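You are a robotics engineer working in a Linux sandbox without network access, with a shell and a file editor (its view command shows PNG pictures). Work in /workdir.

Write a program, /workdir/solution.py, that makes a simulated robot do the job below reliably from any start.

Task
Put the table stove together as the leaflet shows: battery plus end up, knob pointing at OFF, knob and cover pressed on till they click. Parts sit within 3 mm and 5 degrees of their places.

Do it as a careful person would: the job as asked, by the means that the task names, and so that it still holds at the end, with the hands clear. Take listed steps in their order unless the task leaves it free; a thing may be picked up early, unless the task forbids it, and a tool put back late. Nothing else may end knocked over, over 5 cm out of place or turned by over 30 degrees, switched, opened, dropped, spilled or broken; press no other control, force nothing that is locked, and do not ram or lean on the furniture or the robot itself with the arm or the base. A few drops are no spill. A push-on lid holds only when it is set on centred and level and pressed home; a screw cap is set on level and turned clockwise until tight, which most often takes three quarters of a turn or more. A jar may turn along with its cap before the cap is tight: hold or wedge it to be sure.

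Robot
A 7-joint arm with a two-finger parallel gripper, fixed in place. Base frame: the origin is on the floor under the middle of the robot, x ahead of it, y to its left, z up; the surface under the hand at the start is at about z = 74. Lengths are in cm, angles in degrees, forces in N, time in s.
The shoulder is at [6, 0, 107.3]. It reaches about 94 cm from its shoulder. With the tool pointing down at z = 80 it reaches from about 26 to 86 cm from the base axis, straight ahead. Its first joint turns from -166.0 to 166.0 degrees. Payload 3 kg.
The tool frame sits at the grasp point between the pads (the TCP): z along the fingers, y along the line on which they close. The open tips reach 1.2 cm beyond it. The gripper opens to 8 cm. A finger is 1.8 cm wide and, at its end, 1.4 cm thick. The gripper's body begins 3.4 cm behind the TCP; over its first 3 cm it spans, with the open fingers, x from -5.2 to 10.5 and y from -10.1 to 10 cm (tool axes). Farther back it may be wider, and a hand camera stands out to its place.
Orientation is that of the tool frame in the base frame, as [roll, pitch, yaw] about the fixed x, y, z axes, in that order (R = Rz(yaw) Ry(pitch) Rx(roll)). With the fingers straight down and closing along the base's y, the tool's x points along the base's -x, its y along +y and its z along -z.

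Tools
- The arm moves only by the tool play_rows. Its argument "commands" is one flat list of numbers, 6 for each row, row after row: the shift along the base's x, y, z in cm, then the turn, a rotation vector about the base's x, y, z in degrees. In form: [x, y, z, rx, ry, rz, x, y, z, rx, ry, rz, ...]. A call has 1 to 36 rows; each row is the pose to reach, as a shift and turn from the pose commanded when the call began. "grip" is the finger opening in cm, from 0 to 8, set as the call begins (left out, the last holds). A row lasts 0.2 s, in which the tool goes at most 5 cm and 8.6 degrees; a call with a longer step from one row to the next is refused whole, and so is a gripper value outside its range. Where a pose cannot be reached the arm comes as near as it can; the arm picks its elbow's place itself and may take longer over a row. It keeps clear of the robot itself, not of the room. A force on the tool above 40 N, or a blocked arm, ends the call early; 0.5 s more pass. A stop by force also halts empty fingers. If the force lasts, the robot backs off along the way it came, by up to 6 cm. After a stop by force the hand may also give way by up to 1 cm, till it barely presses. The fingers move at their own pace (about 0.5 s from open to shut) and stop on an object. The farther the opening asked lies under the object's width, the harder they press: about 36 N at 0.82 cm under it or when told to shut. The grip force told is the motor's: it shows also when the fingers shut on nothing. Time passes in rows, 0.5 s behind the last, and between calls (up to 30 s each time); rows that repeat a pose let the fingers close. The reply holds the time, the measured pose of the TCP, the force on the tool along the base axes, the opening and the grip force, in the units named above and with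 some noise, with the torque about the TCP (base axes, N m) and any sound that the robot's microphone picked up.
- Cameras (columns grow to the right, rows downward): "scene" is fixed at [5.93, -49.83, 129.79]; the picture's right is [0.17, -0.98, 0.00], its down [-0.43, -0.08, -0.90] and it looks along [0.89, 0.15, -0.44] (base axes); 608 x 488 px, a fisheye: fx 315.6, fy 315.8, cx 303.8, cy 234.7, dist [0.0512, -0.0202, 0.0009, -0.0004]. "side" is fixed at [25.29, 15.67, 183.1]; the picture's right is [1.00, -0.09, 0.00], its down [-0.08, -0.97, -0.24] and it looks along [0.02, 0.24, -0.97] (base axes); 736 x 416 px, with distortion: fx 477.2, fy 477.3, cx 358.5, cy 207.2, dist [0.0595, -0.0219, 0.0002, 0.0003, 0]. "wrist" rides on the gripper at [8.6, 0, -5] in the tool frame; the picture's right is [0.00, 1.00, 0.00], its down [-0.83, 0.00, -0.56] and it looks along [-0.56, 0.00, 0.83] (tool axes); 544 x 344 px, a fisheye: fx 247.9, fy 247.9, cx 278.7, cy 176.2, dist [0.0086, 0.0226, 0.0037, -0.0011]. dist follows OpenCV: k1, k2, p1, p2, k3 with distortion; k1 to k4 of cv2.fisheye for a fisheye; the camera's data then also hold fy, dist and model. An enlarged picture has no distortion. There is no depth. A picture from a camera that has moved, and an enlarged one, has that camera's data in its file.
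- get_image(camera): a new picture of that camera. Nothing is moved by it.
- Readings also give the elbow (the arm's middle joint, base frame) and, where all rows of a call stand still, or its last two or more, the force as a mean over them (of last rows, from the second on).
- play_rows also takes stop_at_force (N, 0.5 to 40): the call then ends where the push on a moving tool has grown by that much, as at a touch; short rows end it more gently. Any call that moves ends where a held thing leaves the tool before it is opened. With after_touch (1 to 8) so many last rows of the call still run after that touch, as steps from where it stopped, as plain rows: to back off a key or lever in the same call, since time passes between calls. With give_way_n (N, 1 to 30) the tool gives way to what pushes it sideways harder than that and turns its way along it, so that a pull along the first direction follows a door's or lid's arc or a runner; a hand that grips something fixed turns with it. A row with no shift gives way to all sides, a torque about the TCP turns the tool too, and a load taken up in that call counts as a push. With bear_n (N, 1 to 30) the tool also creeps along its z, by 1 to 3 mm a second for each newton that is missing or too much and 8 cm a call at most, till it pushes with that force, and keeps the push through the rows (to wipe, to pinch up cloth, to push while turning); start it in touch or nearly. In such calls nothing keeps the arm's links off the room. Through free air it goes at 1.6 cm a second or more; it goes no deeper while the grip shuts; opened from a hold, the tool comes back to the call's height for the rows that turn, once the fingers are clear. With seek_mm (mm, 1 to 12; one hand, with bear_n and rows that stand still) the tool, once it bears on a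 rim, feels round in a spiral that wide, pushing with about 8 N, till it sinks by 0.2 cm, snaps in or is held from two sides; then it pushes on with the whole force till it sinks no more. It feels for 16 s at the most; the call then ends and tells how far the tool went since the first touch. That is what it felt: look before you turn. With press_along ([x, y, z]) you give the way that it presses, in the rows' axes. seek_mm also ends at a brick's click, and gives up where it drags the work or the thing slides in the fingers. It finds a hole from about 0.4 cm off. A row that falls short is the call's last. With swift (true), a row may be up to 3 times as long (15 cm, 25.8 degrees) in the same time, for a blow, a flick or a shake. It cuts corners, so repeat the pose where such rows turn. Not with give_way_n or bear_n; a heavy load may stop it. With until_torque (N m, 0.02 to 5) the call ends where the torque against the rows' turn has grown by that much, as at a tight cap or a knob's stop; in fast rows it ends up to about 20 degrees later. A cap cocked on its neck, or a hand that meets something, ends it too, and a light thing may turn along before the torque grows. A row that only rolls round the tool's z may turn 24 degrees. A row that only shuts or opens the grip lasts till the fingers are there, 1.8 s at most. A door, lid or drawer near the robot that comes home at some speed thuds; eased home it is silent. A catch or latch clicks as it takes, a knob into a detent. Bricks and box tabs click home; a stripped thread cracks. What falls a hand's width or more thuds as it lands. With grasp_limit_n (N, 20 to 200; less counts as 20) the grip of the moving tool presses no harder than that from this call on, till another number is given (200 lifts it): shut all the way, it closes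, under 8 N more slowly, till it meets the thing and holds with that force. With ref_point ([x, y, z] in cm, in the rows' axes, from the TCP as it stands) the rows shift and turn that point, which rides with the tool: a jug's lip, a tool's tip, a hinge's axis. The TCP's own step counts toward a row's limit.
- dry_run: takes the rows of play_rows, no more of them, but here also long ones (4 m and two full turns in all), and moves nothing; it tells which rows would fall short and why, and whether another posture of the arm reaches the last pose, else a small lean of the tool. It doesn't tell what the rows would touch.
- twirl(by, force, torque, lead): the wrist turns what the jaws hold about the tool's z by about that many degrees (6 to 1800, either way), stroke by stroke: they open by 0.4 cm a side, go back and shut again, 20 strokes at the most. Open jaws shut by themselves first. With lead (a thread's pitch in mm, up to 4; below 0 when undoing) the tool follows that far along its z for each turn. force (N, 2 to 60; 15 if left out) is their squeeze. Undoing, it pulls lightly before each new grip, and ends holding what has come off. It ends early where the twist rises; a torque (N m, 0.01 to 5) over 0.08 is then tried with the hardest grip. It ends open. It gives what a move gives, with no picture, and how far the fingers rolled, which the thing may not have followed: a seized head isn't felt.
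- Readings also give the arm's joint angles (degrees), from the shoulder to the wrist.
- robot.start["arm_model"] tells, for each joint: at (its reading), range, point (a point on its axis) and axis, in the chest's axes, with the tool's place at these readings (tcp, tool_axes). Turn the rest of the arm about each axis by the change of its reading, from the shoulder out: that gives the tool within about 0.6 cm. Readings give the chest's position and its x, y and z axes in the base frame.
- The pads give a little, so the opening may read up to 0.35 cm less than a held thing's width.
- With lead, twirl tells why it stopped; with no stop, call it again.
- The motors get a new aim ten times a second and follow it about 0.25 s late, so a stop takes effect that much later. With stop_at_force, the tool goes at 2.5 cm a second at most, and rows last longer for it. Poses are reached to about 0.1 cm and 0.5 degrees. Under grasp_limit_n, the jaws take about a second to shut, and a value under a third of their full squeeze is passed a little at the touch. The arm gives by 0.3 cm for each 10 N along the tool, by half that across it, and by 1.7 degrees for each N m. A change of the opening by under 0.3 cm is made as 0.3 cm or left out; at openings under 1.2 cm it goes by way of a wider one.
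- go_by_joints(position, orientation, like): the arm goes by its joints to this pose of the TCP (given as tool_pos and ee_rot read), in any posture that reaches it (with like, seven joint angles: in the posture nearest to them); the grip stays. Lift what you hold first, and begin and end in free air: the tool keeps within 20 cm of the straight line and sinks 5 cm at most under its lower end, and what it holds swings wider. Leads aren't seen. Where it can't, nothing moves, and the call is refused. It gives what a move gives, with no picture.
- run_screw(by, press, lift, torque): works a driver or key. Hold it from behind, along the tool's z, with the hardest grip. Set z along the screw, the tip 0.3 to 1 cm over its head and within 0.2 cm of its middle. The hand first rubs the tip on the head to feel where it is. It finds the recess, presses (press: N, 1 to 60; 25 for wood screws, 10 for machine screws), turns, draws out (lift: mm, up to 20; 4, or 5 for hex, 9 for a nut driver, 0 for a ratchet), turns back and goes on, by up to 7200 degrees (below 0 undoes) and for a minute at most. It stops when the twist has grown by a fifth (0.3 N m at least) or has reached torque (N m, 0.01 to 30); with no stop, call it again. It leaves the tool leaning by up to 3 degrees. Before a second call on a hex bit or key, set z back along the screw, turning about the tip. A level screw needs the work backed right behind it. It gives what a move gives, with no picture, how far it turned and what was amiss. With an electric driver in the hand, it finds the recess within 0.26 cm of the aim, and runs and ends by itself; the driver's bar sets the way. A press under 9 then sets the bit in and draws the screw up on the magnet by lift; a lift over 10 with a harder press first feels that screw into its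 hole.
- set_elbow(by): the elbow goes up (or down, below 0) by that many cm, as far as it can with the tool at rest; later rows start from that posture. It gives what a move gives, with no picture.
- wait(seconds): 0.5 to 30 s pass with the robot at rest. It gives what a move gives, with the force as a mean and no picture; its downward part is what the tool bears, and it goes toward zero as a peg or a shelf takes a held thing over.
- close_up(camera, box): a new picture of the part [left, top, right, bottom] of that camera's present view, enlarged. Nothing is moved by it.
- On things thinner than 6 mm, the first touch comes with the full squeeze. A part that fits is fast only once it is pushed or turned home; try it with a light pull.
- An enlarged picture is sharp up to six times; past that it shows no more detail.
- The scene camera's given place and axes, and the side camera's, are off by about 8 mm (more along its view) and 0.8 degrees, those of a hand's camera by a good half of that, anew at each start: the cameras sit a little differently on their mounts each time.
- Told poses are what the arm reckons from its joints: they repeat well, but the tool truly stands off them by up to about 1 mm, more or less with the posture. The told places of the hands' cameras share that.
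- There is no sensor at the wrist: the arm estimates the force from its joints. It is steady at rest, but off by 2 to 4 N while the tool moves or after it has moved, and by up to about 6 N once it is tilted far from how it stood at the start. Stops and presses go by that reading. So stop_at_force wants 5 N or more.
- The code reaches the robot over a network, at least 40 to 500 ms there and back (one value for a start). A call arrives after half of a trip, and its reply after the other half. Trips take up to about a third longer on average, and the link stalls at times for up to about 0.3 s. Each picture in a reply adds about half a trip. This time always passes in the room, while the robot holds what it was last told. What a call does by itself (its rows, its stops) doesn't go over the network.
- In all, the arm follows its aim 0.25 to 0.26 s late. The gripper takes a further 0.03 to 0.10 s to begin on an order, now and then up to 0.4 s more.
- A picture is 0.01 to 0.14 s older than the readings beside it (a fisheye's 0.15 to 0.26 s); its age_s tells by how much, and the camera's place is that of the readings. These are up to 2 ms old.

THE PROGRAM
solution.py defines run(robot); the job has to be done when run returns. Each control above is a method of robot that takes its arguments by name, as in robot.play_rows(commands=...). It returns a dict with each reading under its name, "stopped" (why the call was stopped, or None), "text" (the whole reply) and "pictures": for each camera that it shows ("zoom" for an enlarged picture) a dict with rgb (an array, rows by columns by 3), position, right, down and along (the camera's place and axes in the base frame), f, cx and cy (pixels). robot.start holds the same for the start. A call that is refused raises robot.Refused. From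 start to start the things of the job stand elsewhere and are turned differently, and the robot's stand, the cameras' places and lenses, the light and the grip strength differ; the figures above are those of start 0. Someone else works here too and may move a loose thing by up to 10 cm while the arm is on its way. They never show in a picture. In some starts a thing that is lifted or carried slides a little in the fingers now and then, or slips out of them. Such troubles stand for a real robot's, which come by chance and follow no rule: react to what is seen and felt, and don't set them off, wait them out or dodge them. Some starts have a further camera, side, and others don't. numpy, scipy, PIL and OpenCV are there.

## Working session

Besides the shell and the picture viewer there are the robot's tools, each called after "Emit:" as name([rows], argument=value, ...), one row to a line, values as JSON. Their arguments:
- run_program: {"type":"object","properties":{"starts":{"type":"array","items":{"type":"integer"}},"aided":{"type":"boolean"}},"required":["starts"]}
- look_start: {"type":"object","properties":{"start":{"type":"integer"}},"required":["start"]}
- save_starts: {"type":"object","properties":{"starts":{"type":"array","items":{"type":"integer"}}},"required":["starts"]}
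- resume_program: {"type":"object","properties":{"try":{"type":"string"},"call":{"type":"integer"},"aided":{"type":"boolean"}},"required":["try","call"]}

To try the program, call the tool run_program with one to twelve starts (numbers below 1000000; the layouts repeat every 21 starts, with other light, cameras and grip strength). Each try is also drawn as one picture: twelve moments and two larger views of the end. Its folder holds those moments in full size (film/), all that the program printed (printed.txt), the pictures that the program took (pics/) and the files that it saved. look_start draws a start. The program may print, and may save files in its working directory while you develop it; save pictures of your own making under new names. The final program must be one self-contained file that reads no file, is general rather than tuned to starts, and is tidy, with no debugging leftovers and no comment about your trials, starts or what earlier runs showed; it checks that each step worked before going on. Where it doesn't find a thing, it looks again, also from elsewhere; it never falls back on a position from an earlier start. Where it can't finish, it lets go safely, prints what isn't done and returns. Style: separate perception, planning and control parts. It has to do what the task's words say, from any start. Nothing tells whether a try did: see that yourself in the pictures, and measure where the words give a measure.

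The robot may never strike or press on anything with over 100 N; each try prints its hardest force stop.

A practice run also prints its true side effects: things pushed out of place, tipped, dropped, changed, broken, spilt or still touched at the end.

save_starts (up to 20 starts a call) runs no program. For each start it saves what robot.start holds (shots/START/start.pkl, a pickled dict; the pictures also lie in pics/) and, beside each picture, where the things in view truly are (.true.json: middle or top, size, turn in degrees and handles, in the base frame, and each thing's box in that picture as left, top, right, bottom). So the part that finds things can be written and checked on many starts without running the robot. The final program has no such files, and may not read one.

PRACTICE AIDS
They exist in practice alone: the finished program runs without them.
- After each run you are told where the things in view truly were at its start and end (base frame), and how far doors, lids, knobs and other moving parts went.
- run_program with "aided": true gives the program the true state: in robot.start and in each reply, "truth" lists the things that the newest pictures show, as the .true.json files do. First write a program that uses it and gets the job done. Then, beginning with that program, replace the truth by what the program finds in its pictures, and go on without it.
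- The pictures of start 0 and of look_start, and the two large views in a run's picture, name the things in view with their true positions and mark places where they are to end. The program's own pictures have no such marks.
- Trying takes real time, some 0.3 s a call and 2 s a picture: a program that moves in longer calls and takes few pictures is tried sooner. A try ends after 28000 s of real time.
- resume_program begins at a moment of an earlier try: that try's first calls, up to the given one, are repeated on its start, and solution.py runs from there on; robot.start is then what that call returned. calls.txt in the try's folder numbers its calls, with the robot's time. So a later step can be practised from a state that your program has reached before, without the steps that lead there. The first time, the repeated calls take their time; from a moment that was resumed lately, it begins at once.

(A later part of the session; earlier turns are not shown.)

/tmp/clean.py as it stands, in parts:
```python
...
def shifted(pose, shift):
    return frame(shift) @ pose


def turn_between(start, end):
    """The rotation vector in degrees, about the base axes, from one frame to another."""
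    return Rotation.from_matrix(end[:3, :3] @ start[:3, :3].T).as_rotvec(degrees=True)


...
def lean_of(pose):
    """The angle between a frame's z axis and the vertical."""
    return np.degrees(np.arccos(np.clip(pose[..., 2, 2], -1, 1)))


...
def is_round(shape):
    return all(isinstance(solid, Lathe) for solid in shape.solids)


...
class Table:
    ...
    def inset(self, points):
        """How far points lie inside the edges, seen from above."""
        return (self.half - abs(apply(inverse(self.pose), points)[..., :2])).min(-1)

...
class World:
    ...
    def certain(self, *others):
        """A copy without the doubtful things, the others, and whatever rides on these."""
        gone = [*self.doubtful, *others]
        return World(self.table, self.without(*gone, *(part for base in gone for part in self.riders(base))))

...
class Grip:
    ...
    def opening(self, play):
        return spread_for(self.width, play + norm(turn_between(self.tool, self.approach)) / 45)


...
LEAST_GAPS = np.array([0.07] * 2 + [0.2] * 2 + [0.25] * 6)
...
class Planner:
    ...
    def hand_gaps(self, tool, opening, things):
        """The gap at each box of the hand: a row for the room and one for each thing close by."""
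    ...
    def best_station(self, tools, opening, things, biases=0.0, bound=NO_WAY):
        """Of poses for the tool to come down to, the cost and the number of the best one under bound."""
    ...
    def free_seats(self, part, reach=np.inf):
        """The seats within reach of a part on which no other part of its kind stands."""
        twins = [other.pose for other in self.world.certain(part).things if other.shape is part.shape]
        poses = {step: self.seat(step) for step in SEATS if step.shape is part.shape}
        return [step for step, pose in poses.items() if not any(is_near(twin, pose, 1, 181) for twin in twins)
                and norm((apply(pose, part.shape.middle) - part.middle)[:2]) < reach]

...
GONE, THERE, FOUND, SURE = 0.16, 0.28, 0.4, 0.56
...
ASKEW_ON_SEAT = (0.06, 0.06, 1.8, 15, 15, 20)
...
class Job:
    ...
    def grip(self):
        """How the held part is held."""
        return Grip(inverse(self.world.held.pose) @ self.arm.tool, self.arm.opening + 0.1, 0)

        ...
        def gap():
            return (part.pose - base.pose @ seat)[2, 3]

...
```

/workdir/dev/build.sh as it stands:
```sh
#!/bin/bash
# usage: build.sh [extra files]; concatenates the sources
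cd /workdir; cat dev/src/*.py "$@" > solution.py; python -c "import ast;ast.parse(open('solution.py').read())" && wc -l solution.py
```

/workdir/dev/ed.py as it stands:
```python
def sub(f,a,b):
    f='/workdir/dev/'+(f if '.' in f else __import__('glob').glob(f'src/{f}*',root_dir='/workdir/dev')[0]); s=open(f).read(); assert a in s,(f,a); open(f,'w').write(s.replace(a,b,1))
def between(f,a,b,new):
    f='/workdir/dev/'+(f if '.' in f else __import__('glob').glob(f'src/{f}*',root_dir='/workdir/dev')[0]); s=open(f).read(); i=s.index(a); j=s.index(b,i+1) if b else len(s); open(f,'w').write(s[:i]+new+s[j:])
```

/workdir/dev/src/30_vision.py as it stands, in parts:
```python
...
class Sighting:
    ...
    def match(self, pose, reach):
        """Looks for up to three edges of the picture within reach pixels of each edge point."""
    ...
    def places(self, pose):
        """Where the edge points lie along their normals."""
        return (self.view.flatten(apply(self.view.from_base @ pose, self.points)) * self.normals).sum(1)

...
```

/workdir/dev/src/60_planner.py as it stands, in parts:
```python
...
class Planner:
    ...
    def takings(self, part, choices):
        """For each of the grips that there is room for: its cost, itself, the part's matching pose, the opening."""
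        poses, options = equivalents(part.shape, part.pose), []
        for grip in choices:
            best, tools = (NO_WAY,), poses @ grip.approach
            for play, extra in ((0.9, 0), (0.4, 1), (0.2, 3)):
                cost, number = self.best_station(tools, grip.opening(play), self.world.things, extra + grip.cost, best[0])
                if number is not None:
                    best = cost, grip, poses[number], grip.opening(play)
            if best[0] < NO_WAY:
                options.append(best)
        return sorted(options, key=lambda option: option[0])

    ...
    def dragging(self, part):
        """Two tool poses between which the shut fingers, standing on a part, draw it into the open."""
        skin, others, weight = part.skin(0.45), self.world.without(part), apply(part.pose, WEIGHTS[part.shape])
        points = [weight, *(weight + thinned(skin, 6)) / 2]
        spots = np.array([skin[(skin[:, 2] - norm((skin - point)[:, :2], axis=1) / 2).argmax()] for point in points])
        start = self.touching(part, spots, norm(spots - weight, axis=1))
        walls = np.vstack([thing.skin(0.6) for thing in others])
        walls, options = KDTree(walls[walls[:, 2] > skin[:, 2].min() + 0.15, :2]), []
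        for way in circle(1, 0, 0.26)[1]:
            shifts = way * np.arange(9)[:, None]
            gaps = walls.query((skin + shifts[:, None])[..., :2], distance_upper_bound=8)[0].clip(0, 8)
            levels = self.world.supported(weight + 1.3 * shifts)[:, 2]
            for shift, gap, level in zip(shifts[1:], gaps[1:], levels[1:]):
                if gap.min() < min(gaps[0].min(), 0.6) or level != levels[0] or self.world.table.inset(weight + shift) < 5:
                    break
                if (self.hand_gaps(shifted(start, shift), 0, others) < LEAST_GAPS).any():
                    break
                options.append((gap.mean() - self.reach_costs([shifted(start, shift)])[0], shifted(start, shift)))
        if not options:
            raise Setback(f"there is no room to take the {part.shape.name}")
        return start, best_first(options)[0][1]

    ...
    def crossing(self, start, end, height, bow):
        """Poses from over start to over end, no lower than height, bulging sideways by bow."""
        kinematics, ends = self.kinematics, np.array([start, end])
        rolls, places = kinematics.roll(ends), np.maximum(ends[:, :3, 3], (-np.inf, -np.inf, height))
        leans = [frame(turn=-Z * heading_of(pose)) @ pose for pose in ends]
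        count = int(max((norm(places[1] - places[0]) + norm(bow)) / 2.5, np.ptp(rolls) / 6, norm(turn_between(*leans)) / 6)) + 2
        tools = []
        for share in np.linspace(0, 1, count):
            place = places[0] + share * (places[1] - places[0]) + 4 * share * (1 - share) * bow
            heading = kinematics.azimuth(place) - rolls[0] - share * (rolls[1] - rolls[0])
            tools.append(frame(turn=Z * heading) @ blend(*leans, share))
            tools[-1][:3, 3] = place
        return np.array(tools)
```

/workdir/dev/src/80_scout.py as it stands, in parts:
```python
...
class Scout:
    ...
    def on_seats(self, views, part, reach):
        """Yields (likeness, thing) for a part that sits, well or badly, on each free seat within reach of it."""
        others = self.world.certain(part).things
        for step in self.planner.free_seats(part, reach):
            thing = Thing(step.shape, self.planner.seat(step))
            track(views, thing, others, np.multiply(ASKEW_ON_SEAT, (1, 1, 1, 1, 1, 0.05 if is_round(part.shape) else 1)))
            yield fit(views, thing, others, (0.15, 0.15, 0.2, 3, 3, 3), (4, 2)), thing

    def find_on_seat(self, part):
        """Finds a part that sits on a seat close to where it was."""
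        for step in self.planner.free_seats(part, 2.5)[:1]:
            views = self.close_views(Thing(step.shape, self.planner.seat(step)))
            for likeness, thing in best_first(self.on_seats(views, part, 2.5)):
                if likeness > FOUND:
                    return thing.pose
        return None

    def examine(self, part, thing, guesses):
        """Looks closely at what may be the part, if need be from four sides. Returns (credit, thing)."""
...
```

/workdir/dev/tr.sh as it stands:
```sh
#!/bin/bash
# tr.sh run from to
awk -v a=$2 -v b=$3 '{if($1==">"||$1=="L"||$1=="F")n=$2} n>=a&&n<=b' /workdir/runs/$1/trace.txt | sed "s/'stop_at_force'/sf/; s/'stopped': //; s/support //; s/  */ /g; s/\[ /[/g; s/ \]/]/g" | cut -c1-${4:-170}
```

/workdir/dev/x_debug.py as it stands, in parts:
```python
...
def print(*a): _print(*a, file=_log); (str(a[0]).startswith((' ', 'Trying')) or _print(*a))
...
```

```bash
cd /workdir/dev; ./tr.sh 045_start66 256 300 200 | head -44; grep -m3 -h "F .* igniter" ../runs/045_start{59,65,67,70}/trace.txt | cut -c1-100; python - <<'E'
from ed import *
sub('60',"""                cost, number = self.best_station(tools, grip.opening(play), self.world.things, extra + grip.cost, best[0])
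                if number is not None:
                    best = cost, grip, poses[number], grip.opening(play)
""","""                opening = grip.opening(play)
                cost, number = self.best_station(tools, opening, self.world.things, extra + grip.cost, best[0])
                if number is not None:
                    best = cost, grip, poses[number], opening
""")
sub('60',"""                if gap.min() < min(gaps[0].min(), 0.6) or level != levels[0] or self.world.table.inset(weight + shift) < 5:
                    break
                if (self.hand_gaps(shifted(start, shift), 0, others) < LEAST_GAPS).any():
                    break
""","""                falls = level != levels[0] or self.world.table.inset(weight + shift) < 5
                bumps = gap.min() < min(gaps[0].min(), 0.6)
                if falls or bumps or (self.hand_gaps(shifted(start, shift), 0, others) < LEAST_GAPS).any():
                    break
""")
sub('60',"""        count = int(max((norm(places[1] - places[0]) + norm(bow)) / 2.5, np.ptp(rolls) / 6, norm(turn_between(*leans)) / 6)) + 2
        tools = []
        for share in np.linspace(0, 1, count):""","""        length, turn = norm(places[1] - places[0]) + norm(bow), max(np.ptp(rolls), norm(turn_between(*leans)))
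        tools = []
        for share in np.linspace(0, 1, int(max(length / 2.5, turn / 6)) + 2):""")
sub('80',"""        others = self.world.certain(part).things
        for step in self.planner.free_seats(part, reach):""","""        others = self.world.certain(part).things
        play = (*ASKEW_ON_SEAT[:5], 1) if is_round(part.shape) else ASKEW_ON_SEAT
        for step in self.planner.free_seats(part, reach):""")
sub('80',"np.multiply(ASKEW_ON_SEAT, (1, 1, 1, 1, 1, 0.05 if is_round(part.shape) else 1)))","play)")
E
```

```text
 L 257 look_at fin 0.92 [0. 0.03 -0.08] [-0. -0. -0.2] err [0.01 0.06 0.03] yaw 45.0 tilt 0 0.1
 > 258 t=469 n=4 {'grip': 0} [57.2 28.17 81.68] F [0.1 -0.5 1.2] w 6.54 37.1 
 > 259 t=471 n=7 [57.18 28.21 83.41] F [-0.1 -0.4 0.6] w 6.54 37.3 
 L 261 look_in_hand fin 0.87 [0. -0.03 -0.] [0.1 -0. 0.1] err [-0. 0.01 0.05] yaw 45.0 tilt 0 0.1
 L 261 look_in_hand fin 0.87 [-0. -0.03 -0.01] [0.2 -0.1 0.3] err [-0. 0.01 0.05] yaw 45.0 tilt 0 0.2
 > 262 t=474 n=16 {sf: 10} [57.41 28.45 85.77] F [-3.5 -3.9 17.4] w 0.0 27.9 {'row 2: the held thing left the tool; the commanded pose is now the measured one'}
Trying again: the fin slipped out of the fingers.
 > 263 t=476 n=7 [57.24 28.37 88.81] F [-0.4 -1.2 0.7] w 0.0 28.0 
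 > 264 t=477 n=5 [57.24 28.37 88.81] F [-0.7 -1.1 0.7] w 0.0 28.0 
Trying again: the arm did not get through (it fell short).
 > 265 t=479 n=7 [57.23 28.38 92.81] F [-0.3 -1.4 2.3] w 0.0 27.9 
 > 266 t=481 n=5 [57.23 28.38 92.81] F [-0.2 -1.5 2.5] w 0.0 28.2 
 > 267 t=483 n=4 {'grip': 8} [57.23 28.38 92.81] F [-0.5 -1.4 2.5] w 8.0 0.0 
 > 268 t=487 n=19 [57.05 28.26 92.45] F [1.8 -0.4 0.3] w 8.0 0.0 
 > 271 t=493 n=18 [58.58 27.79 92.51] F [-0.5 -1.4 1.1] w 8.0 0.1 
 L 273 fit_base parts stand 0.54 [0.06 0.12 0.06] [-0. -0. 0.1] err [-0.01 -0.02 -0.05] yaw -45.0 tilt 0 0.0
 L 273 on_seats fin 0.40 [0.04 -0.02 -0.01] [0.2 0. -0.1] err [-0.29 -0.39 -1.15] yaw 45.0 tilt 26 15.8
 G fin cost 0.0 w 6.6 open 8.0 roll -106 pitch 0 (28.5s)
 > 274 t=526 n=8 [60.16 30.93 89.49] F [-0.5 -0.3 -0.2] w 8.0 0.1 
 > 275 t=527 n=4 {'grip': 8.0} [60.15 30.94 89.49] F [-0.5 -0.4 -0.2] w 8.0 0.0 
 L 279 look_at fin 0.40 [-0.71 -0.3 -0.28] [0. -1.7 6.2] err [-0.62 0.45 -0.96] yaw 45.0 tilt 26 15.8
 > 280 t=535 n=21 {sf: 8} [58.38 30.21 81.97] F [0.5 -0.4 0.6] w 8.0 0.1 
 L 282 look_at fin 0.22 [-0.64 -0.09 -0.2] [0. -1.7 6.1] err [-0.98 1.13 -0.78] yaw 45.0 tilt 26 15.8
Trying again: the fin is not where it was.
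 > 283 t=538 n=7 [59.23 30.87 85.83] F [0.2 -0.9 -0.8] w 8.0 0.0 
 > 284 t=543 n=19 [56.93 28.28 92.41] F [1.5 -0.3 1.5] w 8.0 0.0 
 > 287 t=548 n=18 [58.48 27.81 92.42] F [-0.6 -1.3 0.5] w 8.0 0.2 
 L 289 fit_base parts stand 0.54 [-0.06 -0. -0.01] [0. 0. -0.] err [0.03 0.03 -0.06] yaw -45.0 tilt 0 0.0
 L 289 on_seats fin 0.44 [0.05 -0.03 -0.04] [0.3 0.4 -0.2] err [-0.19 -0.29 -0.94] yaw 45.0 tilt 26 17.1
 G fin cost 0.8 w 6.6 open 8.0 roll -106 pitch -19 (30.1s)
 > 290 t=582 n=8 [60.44 31.27 89.94] F [-0.1 0.2 -0.2] w 8.0 0.1 
 > 291 t=583 n=4 {'grip': 8.0} [60.44 31.26 89.94] F [-0.1 0.2 -0.1] w 8.0 0.0 
 L 295 look_at fin 0.51 [-0.34 -0.21 -0.23] [-1.1 -0.9 3.] err [-0.35 0.2 -0.9] yaw 45.0 tilt 26 17.1
 > 296 t=590 n=20 {sf: 8} [58.66 30.07 82.23] F [1. 0.9 1.2] w 8.0 0.1 
 L 298 look_at fin 0.40 [-0.15 0.15 -0.25] [-0.9 -0.8 2.4] err [-0.59 0.34 -0.68] yaw 45.0 tilt 26 17.1
 > 299 t=593 n=4 {sf: 8} [58.46 30.21 82.53] F [0.2 0.9 1.] w 8.0 0.0 
 > 300 t=595 n=4 {'grip': 0} [58.47 30.22 82.54] F [-0.4 0.4 3.8] w 6.48 37.0 
  F 40 igniter 12s 0.36 [56.9 10.5 76.3] 0; 0.32 [56.9 10.5 76.5] 2; 0.23 [56.9 10.7 76.3] 10; 0.22 
  F 46 igniter 5s 0.50 [56.8 10.5 76.4] 1; 0.50 [56.8 10.5 76.4] 1; 0.49 [56.8 10.5 76.4] 1; 0.49 [5
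  F 53 igniter 7s 0.49 [56.8 10.4 76.4] 1; 0.49 [56.8 10.4 76.4] 1; 0.49 [56.8 10.4 76.4] 1; 0.48 [5
  F 44 igniter 12s 0.47 [48.2 12.6 76.2] 0; 0.43 [48.2 12.6 76.3] 0; 0.43 [48.2 12.6 76.3] 1; 0.26 [
  F 50 igniter 5s 0.57 [48.2 12.6 76.2] 0; 0.55 [48.2 12.6 76.3] 0; 0.54 [48.2 12.6 76.3] 0; 0.54 [4
  F 50 igniter 11s 0.51 [47.6  4.9 76.3] 0; 0.48 [47.5  4.9 76.3] 1; 0.48 [47.6  4.9 76.3] 1; 0.48 [
  F 57 igniter 5s 0.57 [47.6  4.9 76.2] 0; 0.54 [47.6  4.9 76.3] 0; 0.53 [47.6  4.9 76.3] 0; 0.53 [4
  F 50 igniter 9s 0.40 [ 37.9 -41.6  76.3] 1; 0.39 [ 37.9 -41.6  76.3] 1; 0.29 [ 38.2 -41.5  76.3] 0
  F 58 igniter 2s 0.66 [ 37.9 -41.6  76.3] 0; 0.62 [ 37.9 -41.6  76.3] 0; 0.62 [ 37.9 -41.6  76.3] 0
```

```bash
cd /workdir; python - <<'E'
import glob,re,numpy as np
S={}
for d in sorted(glob.glob('/workdir/runs/0[34]*/trace.txt')):
    for l in open(d):
        m=re.match(r'  L (\d+) on_seats ([a-z ]+) ([\d.]+) .*err \[([^\]]*)\].*tilt (\d+) ([\d.]+)',l)
        if m:
            e=np.linalg.norm([float(x) for x in m[4].split()]); ok=e<.3 and abs(int(m[5])-float(m[6]))<4
            if ok or float(m[3])>.38: S.setdefault((m[2],ok),[]).append(float(m[3]))
for k in sorted(S): print(k[0],'right' if k[1] else 'WRONG',len(S[k]),*(sorted(S[k])[:14] if k[1] else sorted(S[k])[::-1][:14]))
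E
```

```text
battery right 3 0.75 0.76 0.76
battery cover WRONG 3 0.56 0.43 0.4
battery cover right 5 0.7 0.76 0.77 0.82 0.84
burner head right 2 0.81 0.94
centre cap WRONG 1 0.91
centre cap right 16 0.67 0.7 0.7 0.76 0.77 0.79 0.79 0.8 0.82 0.82 0.83 0.83 0.84 0.84
drip pan right 3 0.7 0.84 0.87
flame probe right 3 0.81 0.82 0.88
flame ring right 4 0.88 0.91 0.91 0.91
igniter right 3 0.68 0.76 0.77
knob right 1 0.71
support fin WRONG 10 0.67 0.67 0.58 0.55 0.55 0.49 0.44 0.4 0.4 0.39
support fin right 160 0.47 0.52 0.53 0.54 0.54 0.54 0.55 0.55 0.56 0.56 0.56 0.56 0.56 0.56
```

```bash
cd /workdir/dev; python - <<'E'
from ed import *
sub('80',"""                if likeness > FOUND:
                    return thing.pose
        return None

    def examine""","""                if likeness > (FOUND if lean_of(thing.pose) < 9 else SURE):
                    return thing.pose
        return None

    def examine""")
E
echo "_DROPS = {RING: .7, BATTERY: 1, COVER: 1, KNOB: 1}" > x_opt.py; ./build.sh dev/x_debug.py dev/x_opt.py
```

```text
2549 solution.py
```

Emit:
run_program(starts=[71,72,73,74,75], aided=true)

```text
start 71: the program ran to its end; ended at 1624 s after 802 calls; force stops 0; side effects: none; picture: runs/046_start71/film.png
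truly, at the start (base frame, cm): table stove middle [53.0, 8.2, 77.5], turned -93.0 degrees; igniter middle [63.7, -19.7, 76.2], turned 63.0 degrees; flame probe middle [33.6, -29.5, 76.4], turned -97.0 degrees; burner head middle [47.0, 52.8, 76.3], turned -61.0 degrees; flame ring middle [59.2, 39.7, 74.7], turned 94.0 degrees; centre cap middle [41.3, -10.3, 75.2], turned 179.0 degrees; drip pan middle [44.6, 36.4, 75.0], turned 99.0 degrees; support fin middle [55.7, -11.5, 78.7], turned 0.0 degrees; support fin middle [55.7, -16.5, 78.7], turned 0.0 degrees; support fin middle [55.7, -21.5, 78.7], turned 0.0 degrees; support fin middle [55.7, -26.5, 78.7], turned 0.0 degrees; battery middle [64.7, 31.3, 77.1], turned -86.0 degrees; battery cover middle [39.0, -25.7, 75.4], turned 12.0 degrees; stove knob middle [33.9, -18.2, 75.4], turned 29.0 degrees
truly, at the end (base frame, cm): table stove middle [53.0, 8.2, 77.5], turned -93.0 degrees; igniter middle [55.3, 13.4, 81.6], turned 104.0 degrees; flame probe middle [55.1, 9.9, 81.8], turned -129.0 degrees; burner head middle [51.8, 11.8, 81.7], turned -125.0 degrees; flame ring middle [51.9, 11.8, 83.4], turned -67.0 degrees; centre cap middle [51.9, 11.9, 84.0], turned -94.0 degrees; drip pan middle [51.8, 11.9, 80.0], turned 23.0 degrees; support fin middle [56.9, 6.2, 82.7], turned -48.0 degrees; support fin middle [57.4, 16.9, 82.7], turned 42.0 degrees; support fin middle [46.8, 17.3, 82.7], turned 132.0 degrees; support fin middle [46.3, 6.8, 82.7], turned -138.0 degrees; battery middle [56.9, -3.1, 78.3], turned -72.0 degrees; battery cover middle [57.0, -3.2, 80.5], turned 23.0 degrees; stove knob middle [45.4, -2.6, 80.6], turned -93.0 degrees
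The stove is put together.
VERDICT ok
real 1547s cpu 226s

start 72: the program ran to its end; ended at 1704 s after 845 calls; force stops 0; side effects: none; picture: runs/046_start72/film.png
truly, at the start (base frame, cm): table stove middle [30.0, 42.7, 77.5], turned -44.0 degrees; igniter middle [45.4, 24.0, 76.2], turned -27.0 degrees; flame probe middle [55.2, 33.2, 77.4], turned -46.0 degrees; burner head middle [21.1, 66.4, 76.3], turned 66.0 degrees; flame ring middle [2.3, 53.6, 74.7], turned 85.0 degrees; centre cap middle [51.4, 8.2, 75.2], turned -118.0 degrees; drip pan middle [14.1, 78.4, 75.0], turned 38.0 degrees; support fin middle [53.2, 35.4, 78.7], turned 47.0 degrees; support fin middle [56.9, 32.0, 78.7], turned 47.0 degrees; support fin middle [60.6, 28.6, 78.7], turned 47.0 degrees; support fin middle [64.2, 25.2, 78.7], turned 47.0 degrees; battery middle [-2.2, 64.5, 77.1], turned 88.0 degrees; battery cover middle [49.0, 15.2, 75.4], turned 39.0 degrees; stove knob middle [39.8, 18.1, 75.4], turned 151.0 degrees
truly, at the end (base frame, cm): table stove middle [29.9, 42.7, 77.5], turned -44.0 degrees; igniter middle [27.6, 47.8, 81.6], turned 24.0 degrees; flame probe middle [30.1, 45.4, 81.8], turned -109.0 degrees; burner head middle [26.6, 44.1, 81.7], turned 23.0 degrees; flame ring middle [26.6, 44.1, 83.4], turned 57.0 degrees; centre cap middle [26.6, 44.2, 84.0], turned -101.0 degrees; drip pan middle [26.5, 44.2, 80.0], turned -18.0 degrees; support fin middle [34.1, 44.2, 82.7], turned 1.0 degrees; support fin middle [26.5, 51.6, 82.7], turned 91.0 degrees; support fin middle [19.0, 44.1, 82.7], turned -179.0 degrees; support fin middle [26.6, 36.7, 82.7], turned -89.0 degrees; battery middle [41.0, 38.1, 78.3], turned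 72.0 degrees; battery cover middle [41.1, 38.0, 80.5], turned -100.0 degrees; stove knob middle [33.0, 29.7, 80.6], turned -44.0 degrees
The stove is put together.
VERDICT ok
real 1615s cpu 186s

start 73: the program ran to its end; ended at 1149 s after 618 calls; force stops 0; side effects: none; picture: runs/046_start73/film.png
truly, at the start (base frame, cm): table stove middle [38.0, 38.0, 77.5], turned -45.0 degrees; igniter middle [40.1, 14.5, 76.2], turned 56.0 degrees; flame probe middle [47.4, 19.1, 76.4], turned -148.0 degrees; burner head middle [11.9, 43.7, 76.3], turned 78.0 degrees; flame ring middle [18.0, 50.9, 74.7], turned 109.0 degrees; centre cap middle [58.6, 23.7, 76.2], turned 22.0 degrees; drip pan middle [20.1, 71.1, 75.0], turned 129.0 degrees; support fin middle [61.9, 29.6, 78.7], turned 42.0 degrees; support fin middle [65.3, 25.9, 78.7], turned 42.0 degrees; support fin middle [68.6, 22.2, 78.7], turned 42.0 degrees; support fin middle [72.0, 18.5, 78.7], turned 42.0 degrees; battery middle [25.8, 58.5, 77.1], turned 117.0 degrees; battery cover middle [61.0, 7.8, 75.4], turned 46.0 degrees; stove knob middle [34.9, 16.9, 75.4], turned 102.0 degrees; parts stand middle [65.0, 22.2, 75.2], turned -48.0 degrees
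truly, at the end (base frame, cm): table stove middle [38.0, 38.0, 77.5], turned -45.0 degrees; igniter middle [35.7, 43.2, 81.6], turned 146.0 degrees; flame probe middle [38.2, 40.7, 81.8], turned 102.0 degrees; burner head middle [34.7, 39.6, 81.7], turned 22.0 degrees; flame ring middle [34.6, 39.6, 83.4], turned 19.0 degrees; centre cap middle [34.7, 39.6, 84.0], turned 82.0 degrees; drip pan middle [34.7, 39.6, 80.0], turned 72.0 degrees; support fin middle [42.2, 39.6, 82.7], turned 0.0 degrees; support fin middle [34.7, 47.1, 82.7], turned 90.0 degrees; support fin middle [27.1, 39.6, 82.7], turned 180.0 degrees; support fin middle [34.6, 32.1, 82.7], turned -90.0 degrees; battery middle [49.2, 33.3, 78.3], turned 176.0 degrees; battery cover middle [49.1, 33.3, 80.5], turned 105.0 degrees; stove knob middle [34.7, 21.4, 76.1], turned 150.0 degrees
Not finished: the knob could not be fitted. Not fitted: knob.
VERDICT ['knob 8.49 83']
real 1106s cpu 142s

start 74: the program ran to its end; ended at 1821 s after 850 calls; force stops 0; side effects: none; picture: runs/046_start74/film.png
truly, at the start (base frame, cm): table stove middle [39.6, 46.9, 77.5], turned -44.0 degrees; igniter middle [27.0, 37.1, 76.2], turned 47.0 degrees; flame probe middle [56.7, 28.0, 77.4], turned -54.0 degrees; burner head middle [5.9, 76.2, 76.3], turned 163.0 degrees; flame ring middle [13.7, 50.4, 74.7], turned -127.0 degrees; centre cap middle [62.7, 14.6, 75.2], turned 155.0 degrees; drip pan middle [19.4, 67.4, 75.0], turned -50.0 degrees; support fin middle [59.8, 37.7, 78.7], turned 46.0 degrees; support fin middle [63.4, 34.3, 78.7], turned 46.0 degrees; support fin middle [67.0, 30.8, 78.7], turned 46.0 degrees; support fin middle [70.6, 27.4, 78.7], turned 46.0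 degrees; battery middle [8.0, 55.5, 77.1], turned 178.0 degrees; battery cover middle [55.5, 16.8, 75.4], turned -23.0 degrees; stove knob middle [43.4, 18.8, 75.4], turned 103.0 degrees
truly, at the end (base frame, cm): table stove middle [39.4, 46.7, 77.5], turned -45.0 degrees; igniter middle [37.1, 51.8, 81.6], turned 78.0 degrees; flame probe middle [39.6, 49.3, 81.8], turned 51.0 degrees; burner head middle [36.0, 48.3, 81.7], turned 118.0 degrees; flame ring middle [36.0, 48.3, 83.4], turned -139.0 degrees; centre cap middle [36.0, 48.3, 84.0], turned 125.0 degrees; drip pan middle [36.0, 48.3, 80.0], turned -108.0 degrees; support fin middle [43.5, 48.0, 82.7], turned 0.0 degrees; support fin middle [36.0, 55.7, 82.7], turned 91.0 degrees; support fin middle [28.5, 48.2, 82.7], turned -179.0 degrees; support fin middle [35.8, 40.7, 82.7], turned -90.0 degrees; battery middle [50.5, 42.0, 78.3], turned 175.0 degrees; battery cover middle [50.5, 42.0, 80.5], turned 23.0 degrees; stove knob middle [42.4, 33.7, 80.6], turned -45.0 degrees
The stove is put together.
VERDICT ['support fin 0.28 4', 'support fin 0.24 4']
real 1928s cpu 477s

start 75: the program ran to its end; ended at 1786 s after 855 calls; force stops 1, the hardest at 40 N; side effects: none; picture: runs/046_start75/film.png
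truly, at the start (base frame, cm): table stove middle [55.6, 14.1, 77.5], turned -89.0 degrees; igniter middle [76.4, -12.7, 76.2], turned 54.0 degrees; flame probe middle [59.5, -32.8, 76.4], turned 175.0 degrees; burner head middle [45.4, 58.4, 76.3], turned -29.0 degrees; flame ring middle [54.8, 57.5, 74.7], turned -73.0 degrees; centre cap middle [37.2, -7.7, 75.2], turned 142.0 degrees; drip pan middle [57.0, 42.5, 75.0], turned -111.0 degrees; support fin middle [64.1, -7.8, 78.7], turned -1.0 degrees; support fin middle [64.0, -12.8, 78.7], turned -1.0 degrees; support fin middle [63.9, -17.8, 78.7], turned -1.0 degrees; support fin middle [63.9, -22.8, 78.7], turned -1.0 degrees; battery middle [43.7, 49.2, 77.1], turned 79.0 degrees; battery cover middle [43.1, -29.0, 75.4], turned 18.0 degrees; stove knob middle [44.6, -11.6, 75.4], turned -97.0 degrees; parts stand middle [61.3, -15.2, 75.2], turned -91.0 degrees
truly, at the end (base frame, cm): table stove middle [55.6, 14.1, 77.5], turned -89.0 degrees; igniter middle [57.5, 19.4, 81.6], turned -65.0 degrees; flame probe middle [57.6, 15.9, 81.8], turned -94.0 degrees; burner head middle [54.3, 17.6, 81.7], turned -59.0 degrees; flame ring middle [54.3, 17.6, 83.4], turned -81.0 degrees; centre cap middle [54.3, 17.6, 84.0], turned 128.0 degrees; drip pan middle [54.3, 17.6, 80.0], turned 144.0 degrees; support fin middle [59.6, 12.4, 82.7], turned -44.0 degrees; support fin middle [59.5, 23.0, 82.7], turned 46.0 degrees; support fin middle [48.9, 22.8, 82.7], turned 136.0 degrees; support fin middle [49.1, 12.2, 82.7], turned -134.0 degrees; battery middle [60.3, 3.0, 78.3], turned -136.0 degrees; battery cover middle [60.4, 3.0, 80.5], turned 130.0 degrees; stove knob middle [48.8, 2.8, 80.6], turned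 -89.0 degrees
The stove is put together.
VERDICT ok
real 1798s cpu 316s
```

```bash
cd /workdir/dev; cat x_opt.py; ./sm.sh 046 | head -150
```

```text
_DROPS = {RING: .7, BATTERY: 1, COVER: 1, KNOB: 1}
== 046_start71: 
 DROP; 198 ring SLIP; F207 0.63 18°; F213 0.67 18°; G211 ring w5.8 p-3; 228 ring shifted; G259 cap w2.4 p-20; 
 DROP; 472 battery SLIP; F481 0.70 0°; F489 0.75 0°; G487 battery w3.3 p-0; G546 cover w5.0 p-10; 
 DROP; 569 battery cover SLIP; F578 0.87 180°; F586 0.64 180°; G584 cover w5.0 p20; 588 knob gone; F603 0.82 0°; F611 0.81 0°; G609 cover w5.0 p20; F643 0.74 90°; F652 0.72 90°; G648 cover w5.0 p15; G705 knob w4.0 p-40; 
 DROP; 724 knob SLIP; F734 0.72 0°; F744 0.79 0°; G740 knob w4.0 p-40; 
 VERDICT ok;
== 046_start72: 
 DROP; 183 ring SLIP; F192 0.82 0°; F198 0.88 0°; G196 ring w5.8 p0; G238 cap w2.4 p-0; 
 DROP; 450 battery SLIP; F459 0.83 0°; F466 0.78 0°; G464 battery w3.3 p0; G514 cover w5.0 p-0; 
 DROP; 533 battery cover SLIP; F548 0.81 180°; F557 0.60 180°; G553 cover w5.0 p20; F588 0.74 90°; F594 0.80 90°; G592 cover w5.0 p25; G644 knob w4.0 p-20; 
 DROP; 665 knob SLIP; G691 knob w4.0 p-20; 708 arm stuck (it fell short); *; G754 fin w6.6 p0; G801 fin w6.6 p0; 
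 VERDICT ok;
== 046_start73: F41 0.34 0°; F51 0.57 0°; 
 DROP; 437 battery SLIP; F449 0.59 0°; F458 0.68 0°; G456 battery w3.3 p-0; G500 cover w5.0 p-0; 
 DROP; 519 battery cover SLIP; F528 0.86 0°; F535 0.72 0°; G533 cover w5.0 p-0; G578 knob w4.0 p-10; 
 DROP; 598 knob SLIP; 599 no clear way; *; *; *; *; *; *; *; *; *; *; *; *; 
 Not finished: the knob could not be fitted. Not fitted: knob.; 
 VERDICT ['knob 8.49 83'];
== 046_start74: 
 DROP; 211 ring SLIP; F222 0.92 0°; F229 0.82 0°; G227 ring w5.8 p-20; G268 cap w2.4 p0; 
 DROP; 504 battery SLIP; F514 0.56 90°; F522 0.70 90°; G520 battery w3.3 p-19; 542 fingers missed battery; F551 0.55 90°; F559 0.61 90°; G557 battery w3.3 p-5; F592 0.70 90°; F598 0.73 90°; G596 battery w3.3 p15; 601 battery gone; F616 0.69 90°; F623 0.75 90°; G621 battery w3.3 p15; G683 cover w5.0 p0; 
 DROP; 702 battery cover SLIP; G747 knob w4.0 p-10; 
 DROP; 766 knob SLIP; F775 0.83 0°; F782 0.86 0°; G780 knob w4.0 p-0; 
 VERDICT ['support fin 0.28 4', 'support fin 0.24 4'];
== 046_start75: 
 DROP; 191 ring SLIP; F200 0.86 0°; F207 0.87 0°; G205 ring w5.8 p-0; G243 cap w2.4 p-40; 
 DROP; 457 battery SLIP; F467 0.61 90°; F474 0.63 90°; G472 battery w3.3 p-5; F509 0.72 90°; F517 0.70 90°; G515 battery w3.3 p15; G577 cover w5.0 p-0; 
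 DROP; 596 battery cover SLIP; F611 0.61 90°; F617 0.66 90°; 627 battery cover had to be drawn into open; F636 0.62 90°; F643 0.69 90°; 655 battery cover had to be drawn into open; F664 0.90 0°; F672 0.80 0°; G670 cover w5.0 p0; G719 knob w4.0 p-20; 
 DROP; 737 knob SLIP; F749 0.68 83°; F757 0.71 83°; G755 knob w4.0 p-15; F790 0.81 0°; F796 0.86 0°; G794 knob w4.0 p-10; 
 VERDICT ok;
```

```bash
cd /workdir/dev; wc -l src/*; cat src/90*.py
```

```text
    19 src/00_head.py
   302 src/10_geometry.py
   148 src/20_models.py
   168 src/30_vision.py
   456 src/40_search.py
    95 src/45_camera.py
    73 src/50_kinematics.py
   174 src/55_steps.py
   303 src/60_planner.py
   122 src/70_arm.py
   315 src/80_scout.py
   261 src/90_job.py
  2436 total
# ======================================================================================
# The job
# ======================================================================================

ATTEMPTS = 14
TOUCH, PUSH = 7, 26
SURELY_SEATED, SEATED = (0.2, 3.2), (0.27, 4.2)


class Job:
    def __init__(self, robot):
        self.world = World()
        self.arm = Arm(robot, self.world)
        self.planner = Planner(Kinematics(robot.start), self.world)
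        self.scout = Scout(self.arm, Camera(robot, self.arm), self.planner, self.world)
        self.fitted = {}
        self.pressed = set()

    def grip(self):
        """How the held part is held."""
        return Grip(inverse(self.world.held.pose) @ self.arm.tool, self.arm.opening + 0.1, 0)

    def reach_for(self, part, grip, opening):
        """Brings the open fingers round a part, looking at it from above and again from there."""
        arm, scout = self.arm, self.scout

        def goal(height):
            tool = part.pose @ grip.approach
            return shifted(tool, way_out(tool) * height)

        self.planner.shunned.append(goal(0))
        scout.travel(goal(HOVER))
        arm.set_fingers(opening)
        scout.check_surroundings(part)
        scout.look_at(part)
        spare = 0.16 * grip.shallow
        arm.close_in(goal(HOVER), goal(spare))
        scout.look_at(part)
        if not is_near(arm.tool, goal(spare), 0.2, 3):
            arm.close_in(goal(spare))
        if grip.shallow and arm.lower(0.7, 5, 0.06):
            arm.ease(0.05)

    def drag(self, part):
        """Draws a part that the open fingers cannot get round to where there is more room."""
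        arm = self.arm
        try:
            start, end = self.planner.dragging(part)
            self.scout.travel(raised(start, HOVER))
            self.scout.check_surroundings(part)
            self.scout.look_at(part)
            arm.set_fingers(0)
            self.planner.shunned.append(start)
            arm.close_in(raised(start, HOVER), raised(start, 0.4))
            arm.lower(0.9, 5, 0.06)
            pressing = raised(arm.aim, -0.2)
            arm.follow([pressing, shifted(pressing, (end - start)[:3, 3])], 0.4, 2, stop_at_force=20)
            arm.withdraw(HOVER)
        finally:
            self.world.doubt(part)

    def pick(self, part, grip, pose, opening):
        arm, part.pose = self.arm, pose
        try:
            self.reach_for(part, grip, opening)
            arm.set_fingers(0)
            if arm.opening < 0.06 or abs(arm.opening + 0.1 - grip.width) > 0.45:
                arm.set_fingers(opening)
                raise Setback(f"the fingers missed the {part.shape.name}")
        except Setback:
            if not self.world.doubtful:
                self.world.doubt(part)
            raise
        self.planner.shunned.pop()
        part.pose = part.pose @ grip.approach @ inverse(grip.tool)
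        part.pose = shifted(part.pose, arm.tool[:3, 1] * (inverse(part.pose @ grip.tool) @ arm.tool)[1, 3])
        self.world.held = part
        self.pressed.discard(part)
        arm.go([raised(arm.aim, 1.8)], 0.5)

    def release(self, opening):
        self.world.held = None
        self.arm.ease()
        self.arm.set_fingers(opening)
        self.arm.withdraw(HOVER)

    def set_down(self, goal, opening):
        """Lowers the held part onto the table and lets go of it."""
        arm, part = self.arm, self.world.held
        self.scout.travel(raised(goal, HOVER))
        self.scout.check_surroundings(part)
        arm.lower((arm.aim - goal)[2, 3] + 0.1, 5, 0.2)
        self.release(opening)

    def unload(self):
        """Sets the held part down on a free place, however it hangs in the fingers."""
        self.set_down(self.planner.unloading(self.world.held, self.arm.aim), spread_for(self.arm.opening, 1.0))

    def sink(self, gap, landing):
        """Lowers the held part into its seat, which gap() tells the way to; tells whether it got well in.

        A part that could topple off the rim feels its way in only after lining it up by sight has failed.
        """
        arm, step = self.arm, landing.step
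        end, enough = landing.short or -0.7, landing.short + (0.45 if step.clicks else 0.22)
        touched = arm.lower(gap() - end, TOUCH, max(0.13, step.depth / 20))
        if touched and gap() > enough:
            touched = arm.lower(gap() - end, TOUCH + 3)
        if touched and gap() > max(step.depth - 0.25, enough):
            if step.topples and len(self.planner.shunned) < 2:
                return False
            arm.feel_in()
        for force, entered in ((13, -1), (16, -1), (21, 0.4), (PUSH, 0.4)):
            if touched and enough < gap() < step.depth - entered:
                touched = arm.lower(gap() - end, force)
        return gap() < max(step.depth - 0.4, 0.25) and (touched or landing.short > 0)

    def insert(self, part, landing):
        """Brings the held part over a seat, lines it up by sight and lowers it home."""
        arm, scout, step = self.arm, self.scout, landing.step
        base = self.world.get(step.base)
        seat = inverse(base.pose) @ landing.pose

        def goal(height):
            return raised(base.pose @ seat @ self.grip().tool, height)

        def gap():
            return (part.pose - base.pose @ seat)[2, 3]

        scout.travel(goal(step.depth + 1.8))
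        self.planner.shunned.append(goal(landing.short))
        for _ in range(2):
            scout.look_at_seat(step)
            if not scout.look_in_hand() or not is_near(arm.tool, goal(gap()), 1.5, 8):
                raise Setback(f"the {part.shape.name} has shifted in the fingers")
            arm.close_in(goal(gap()), goal(step.depth + 0.45))
        arm.sounds = ""
        if not self.sink(gap, landing):
            raise Setback(f"the {part.shape.name} did not find its seat")
        self.planner.shunned.pop()
        if step.clicks:
            arm.lower(1.3, PUSH, 0.06)
            if "snap" in arm.sounds or "click" in arm.sounds:
                self.pressed.add(part)
        self.release(landing.opening)
        part.pose = base.pose @ seat

    def put(self, part, step):
        """Takes the held part to its seat, or elsewhere if it has to be gripped anew."""
        landing = self.scout.look_in_hand() and self.planner.landing(part, self.grip(), step)
        if not landing:
            self.unload()
        elif landing.step:
            self.insert(part, landing)
        else:
            self.set_down(landing.pose @ self.grip().tool, landing.opening)
        if not landing or landing.step is not step:
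            self.world.doubt(part)

    def press(self, part, step):
        """Presses a part home with the shut fingers; tells whether it went all the way down."""
        arm, stove = self.arm, self.world.get(STOVE)
        height = max((part.pose - self.planner.seat(step))[2, 3], 0) + 0.6
        top = apply(self.planner.seat(step), Z * part.shape.hull[:, 2].max())
        goal = inverse(stove.pose) @ self.planner.touching(part, [top])
        self.scout.travel(raised(stove.pose @ goal, HOVER))
        self.scout.look_at_seat(step)
        arm.set_fingers(0)
        arm.close_in(raised(stove.pose @ goal, HOVER), raised(stove.pose @ goal, height))
        touched = arm.lower(height + 0.5, TOUCH) and arm.lower(height + 0.7, PUSH, 0.06)
        home = touched and abs((arm.tool - stove.pose @ goal)[2, 3]) < 0.3
        arm.withdraw(HOVER)
        arm.set_fingers(8)
        return home

    def within(self, limits, part, step):
        return np.less(offset_from(part, self.planner.seat(step)), limits).all()

    def sits(self, part, step, smooth):
        """Checks that a part is on its seat, and presses it home if it is of that kind.

        One look is enough only for a steady part that went in smoothly.
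        """
        if self.within(SEATED, part, step) and part not in self.scout.measured:
            glance = smooth and not step.topples and self.scout.look_on_seat(part)
            if not (glance and self.within(SURELY_SEATED, part, step)):
                self.scout.find_again(part)
        miss = (part.pose - self.planner.seat(step))[:3, 3]
        centred = norm(miss[:2]) < 0.4 and self.within((step.depth, 8), part, step)
        proud = miss[2] > 0.14 and part not in self.pressed
        if step.pressed and centred and (proud or not self.is_home(part, step)):
            if self.press(part, step):
                self.pressed.add(part)
            self.scout.find_again(part)
        return self.is_home(part, step)

    def is_home(self, part, step):
        return self.within(SEATED, part, step) and (part in self.pressed or not step.clicks)

    def complete(self, step, part):
        """Works on one step till its part is seen to sit on its seat; tells whether that went smoothly."""
        self.planner.forget_setbacks()
        smooth = True
        for _ in range(ATTEMPTS):
            try:
                self.scout.clear_doubts()
                if not self.world.held:
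                    if self.sits(part, step, smooth):
                        self.fitted[step] = part
                        return smooth
                    grasp = self.planner.grasp(part, step)
                    if not grasp:
                        self.drag(part)
                        raise Setback(f"the {part.shape.name} had to be drawn into the open")
                    self.pick(part, *grasp)
                self.scout.measured.discard(part)
                self.put(part, step)
            except Setback as setback:
                print(f"Trying again: {setback}.")
                smooth = False
                with suppress(Setback):
                    self.arm.withdraw(np.clip(TABLE + 20 - self.arm.aim[2, 3], 0, 4))
        raise Impasse(f"the {part.shape.name} could not be fitted")

    def review(self):
        """Looks again at the fitted parts that a knock can topple, and sets them right if need be."""
        standing = {step: part for step, part in self.fitted.items() if step.topples}
        seen = self.scout.look_over(list(standing.values())) if standing else []
        for step, part in standing.items():
            if not (part in seen and self.within(SURELY_SEATED, part, step)):
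                self.world.doubt(self.fitted.pop(step))
                self.complete(step, part)

    def assemble(self):
        self.scout.survey()
        for step in STEPS:
            spare = self.world.without(*self.fitted.values())
            smooth = self.complete(step, next(thing for thing in spare if thing.shape is step.shape))
            if not smooth or step is STEPS[-1]:
                self.review()

    def leave(self):
        """Lets go of what is held and takes the hand up and away."""
        try:
            if self.world.held:
                self.unload()
        except Setback:
            self.arm.lower(self.arm.aim[2, 3] - TABLE - 2, 5, 0.3)
            self.release(8)
        self.arm.rise_to(TABLE + 24)


def run(robot):
    job = Job(robot)
    try:
        job.assemble()
        print("The stove is put together.")
    except (Setback, Impasse, robot.Refused) as reason:
        missing = ", ".join(step.shape.name for step in STEPS if step not in job.fitted)
        print(f"Not finished: {reason}. Not fitted: {missing}.")
    job.leave()
```

```bash
cd /workdir/dev; ./tr.sh 046_start73 578 640 220 | head -120; tail -30 ../runs/046_start73/printed.txt
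```

```text
 > 578 t=1078 n=18 [31.74 40.64 101.09] F [-1. 2.6 0.2] w 7.96 0.1 J [27 -7 27 135 16 54 70]
 L 580 fit_base stove 0.72 [0.02 -0.03 -0.] [0. 0. -0.1] err [-0.03 0.06 -0.01] yaw -45.0 tilt 0 0.0
 L 580 look_over fin 0.80 [0. 0. -0.] [0.1 -0.1 0.] err [-0.05 0.03 -0.01] yaw 0.0 tilt 0 0.2
 L 580 look_over fin 0.80 [0.01 0. -0.08] [0. -0.2 0.1] err [-0.07 0.02 -0.08] yaw 90.0 tilt 0 0.3
 L 580 look_over fin 0.67 [-0.01 -0. 0.04] [-0. 0.1 -0.] err [-0.02 0. -0.04] yaw 180.0 tilt 0 0.1
 L 580 look_over fin 0.67 [0. 0. 0.01] [-0. 0.1 0.1] err [-0.01 0.04 -0.06] yaw -90.0 tilt 0 0.7
 G knob cost 0.4 w 4.0 open 5.8 roll -42 pitch -10 (5.1s)
 > 581 t=1090 n=22 [34.63 19.17 89.2] F [0.6 -0.1 0.8] w 7.96 0.0 
 > 582 t=1092 n=5 [34.93 16.93 89.19] F [-1.9 1.7 -0.3] w 7.96 0.1 
 > 583 t=1094 n=4 {'grip': 5.800074397899962} [34.93 16.94 89.19] F [-1.9 1.7 -0.4] w 5.76 0.1 
 L 587 look_at knob 0.84 [0. 0.05 -0.05] [-0. 0.2 -0.1] err [-0.02 0.01 0.07] yaw 102.0 tilt 0 0.2
 > 588 t=1102 n=22 {sf: 8} [34.89 16.94 78.62] F [-2.2 1.6 2.6] w 5.76 0.1 
 > 589 t=1104 n=9 {sf: 8} [34.86 16.94 75.71] F [-1.2 0. 1.5] w 5.76 0.1 
 L 591 look_at knob 0.73 [-0. 0.03 0.05] [-0.2 0.1 0.4] err [-0.05 0.01 0.02] yaw 102.0 tilt 0 0.2
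 > 592 t=1107 n=4 {'grip': 0} [34.86 16.94 75.71] F [-1.2 0.1 1.5] w 4.01 41.5 
 > 593 t=1109 n=7 [34.88 16.94 77.45] F [-1.5 1.8 1.7] w 4.01 41.9 
 L 595 look_in_hand knob 0.72 [-0. 0.02 -0.01] [0.1 -0.1 -0.1] err [-0.05 0.02 -0.03] yaw 102.0 tilt 0 0.1
 L 595 look_in_hand knob 0.70 [-0. 0.02 -0.02] [-0. -0.3 0.2] err [-0.05 0.02 -0.02] yaw 102.0 tilt 0 0.1
 > 596 t=1115 n=8 {sf: 10} [35.11 17.26 84.12] F [-1.7 1.8 0.8] w 4.01 41.8 
 DROP knob
 > 597 t=1116 n=4 {'grip': 8} [35.11 17.26 84.12] F [-1.8 1.7 1.] w 8.0 0.2 
 > 598 t=1118 n=4 {'grip': 0} [35.11 17.26 84.12] F [-1.7 1.7 1.2] w 0.0 32.2 
Trying again: the knob slipped out of the fingers.
 > 599 t=1120 n=7 [35.03 17.29 88.14] F [-2.5 1.1 1.8] w 0.0 32.3 
Trying again: there is no clear way.
 > 600 t=1122 n=7 [35.02 17.25 92.15] F [-1.8 0.5 1.] w 0.0 32.3 
Trying again: there is no clear way.
 > 601 t=1124 n=5 [34.99 17.26 94.02] F [-1.8 0.5 -0.2] w 0.0 32.8 
Trying again: there is no clear way.
 > 602 t=1126 n=4 [34.99 17.26 94.02] F [-1.7 0.5 -0.2] w 0.0 32.1 
Trying again: there is no clear way.
 > 603 t=1127 n=4 [34.99 17.26 94.02] F [-1.7 0.6 -0.2] w 0.0 32.8 
Trying again: there is no clear way.
 > 604 t=1129 n=4 [34.99 17.26 94.02] F [-1.7 0.6 -0.3] w 0.0 32.4 
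Trying again: there is no clear way.
 > 605 t=1131 n=4 [34.99 17.26 94.02] F [-1.7 0.6 -0.2] w 0.0 32.4 
Trying again: there is no clear way.
 > 606 t=1132 n=4 [34.99 17.26 94.02] F [-1.7 0.6 -0.3] w 0.0 32.1 
Trying again: there is no clear way.
 > 607 t=1134 n=4 [34.99 17.26 94.02] F [-1.8 0.6 -0.3] w 0.0 32.7 
Trying again: there is no clear way.
 > 608 t=1135 n=4 [34.99 17.26 94.02] F [-1.8 0.6 -0.2] w 0.0 31.9 
Trying again: there is no clear way.
 > 609 t=1137 n=4 [34.99 17.26 94.02] F [-1.7 0.6 -0.2] w 0.0 32.0 
Trying again: there is no clear way.
 > 610 t=1138 n=4 [34.99 17.26 94.02] F [-1.8 0.5 -0.2] w 0.0 31.9 
Trying again: there is no clear way.
 > 611 t=1140 n=4 [34.99 17.26 94.02] F [-1.8 0.6 -0.2] w 0.0 32.9 
Trying again: there is no clear way.
 > 612 t=1142 n=4 [34.99 17.26 94.02] F [-1.7 0.6 -0.2] w 0.0 32.4 
Not finished: the knob could not be fitted. Not fitted: knob.
 > 613 t=1143 n=5 [34.96 17.26 98.06] F [-2. -0.7 1.6] w 0.0 32.1 
 > 614 t=1146 n=13 [31.69 30.64 112.03] F [-0.5 3.5 0.] w 0.0 32.7 J [17 -32 28 139 16 70 -14]
VERDICT ['knob 8.49 83']
real 1106s cpu 142s
Not finished: the knob could not be fitted. Not fitted: knob.
VERDICT ['knob 8.49 83']
real 1106s cpu 142s
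```

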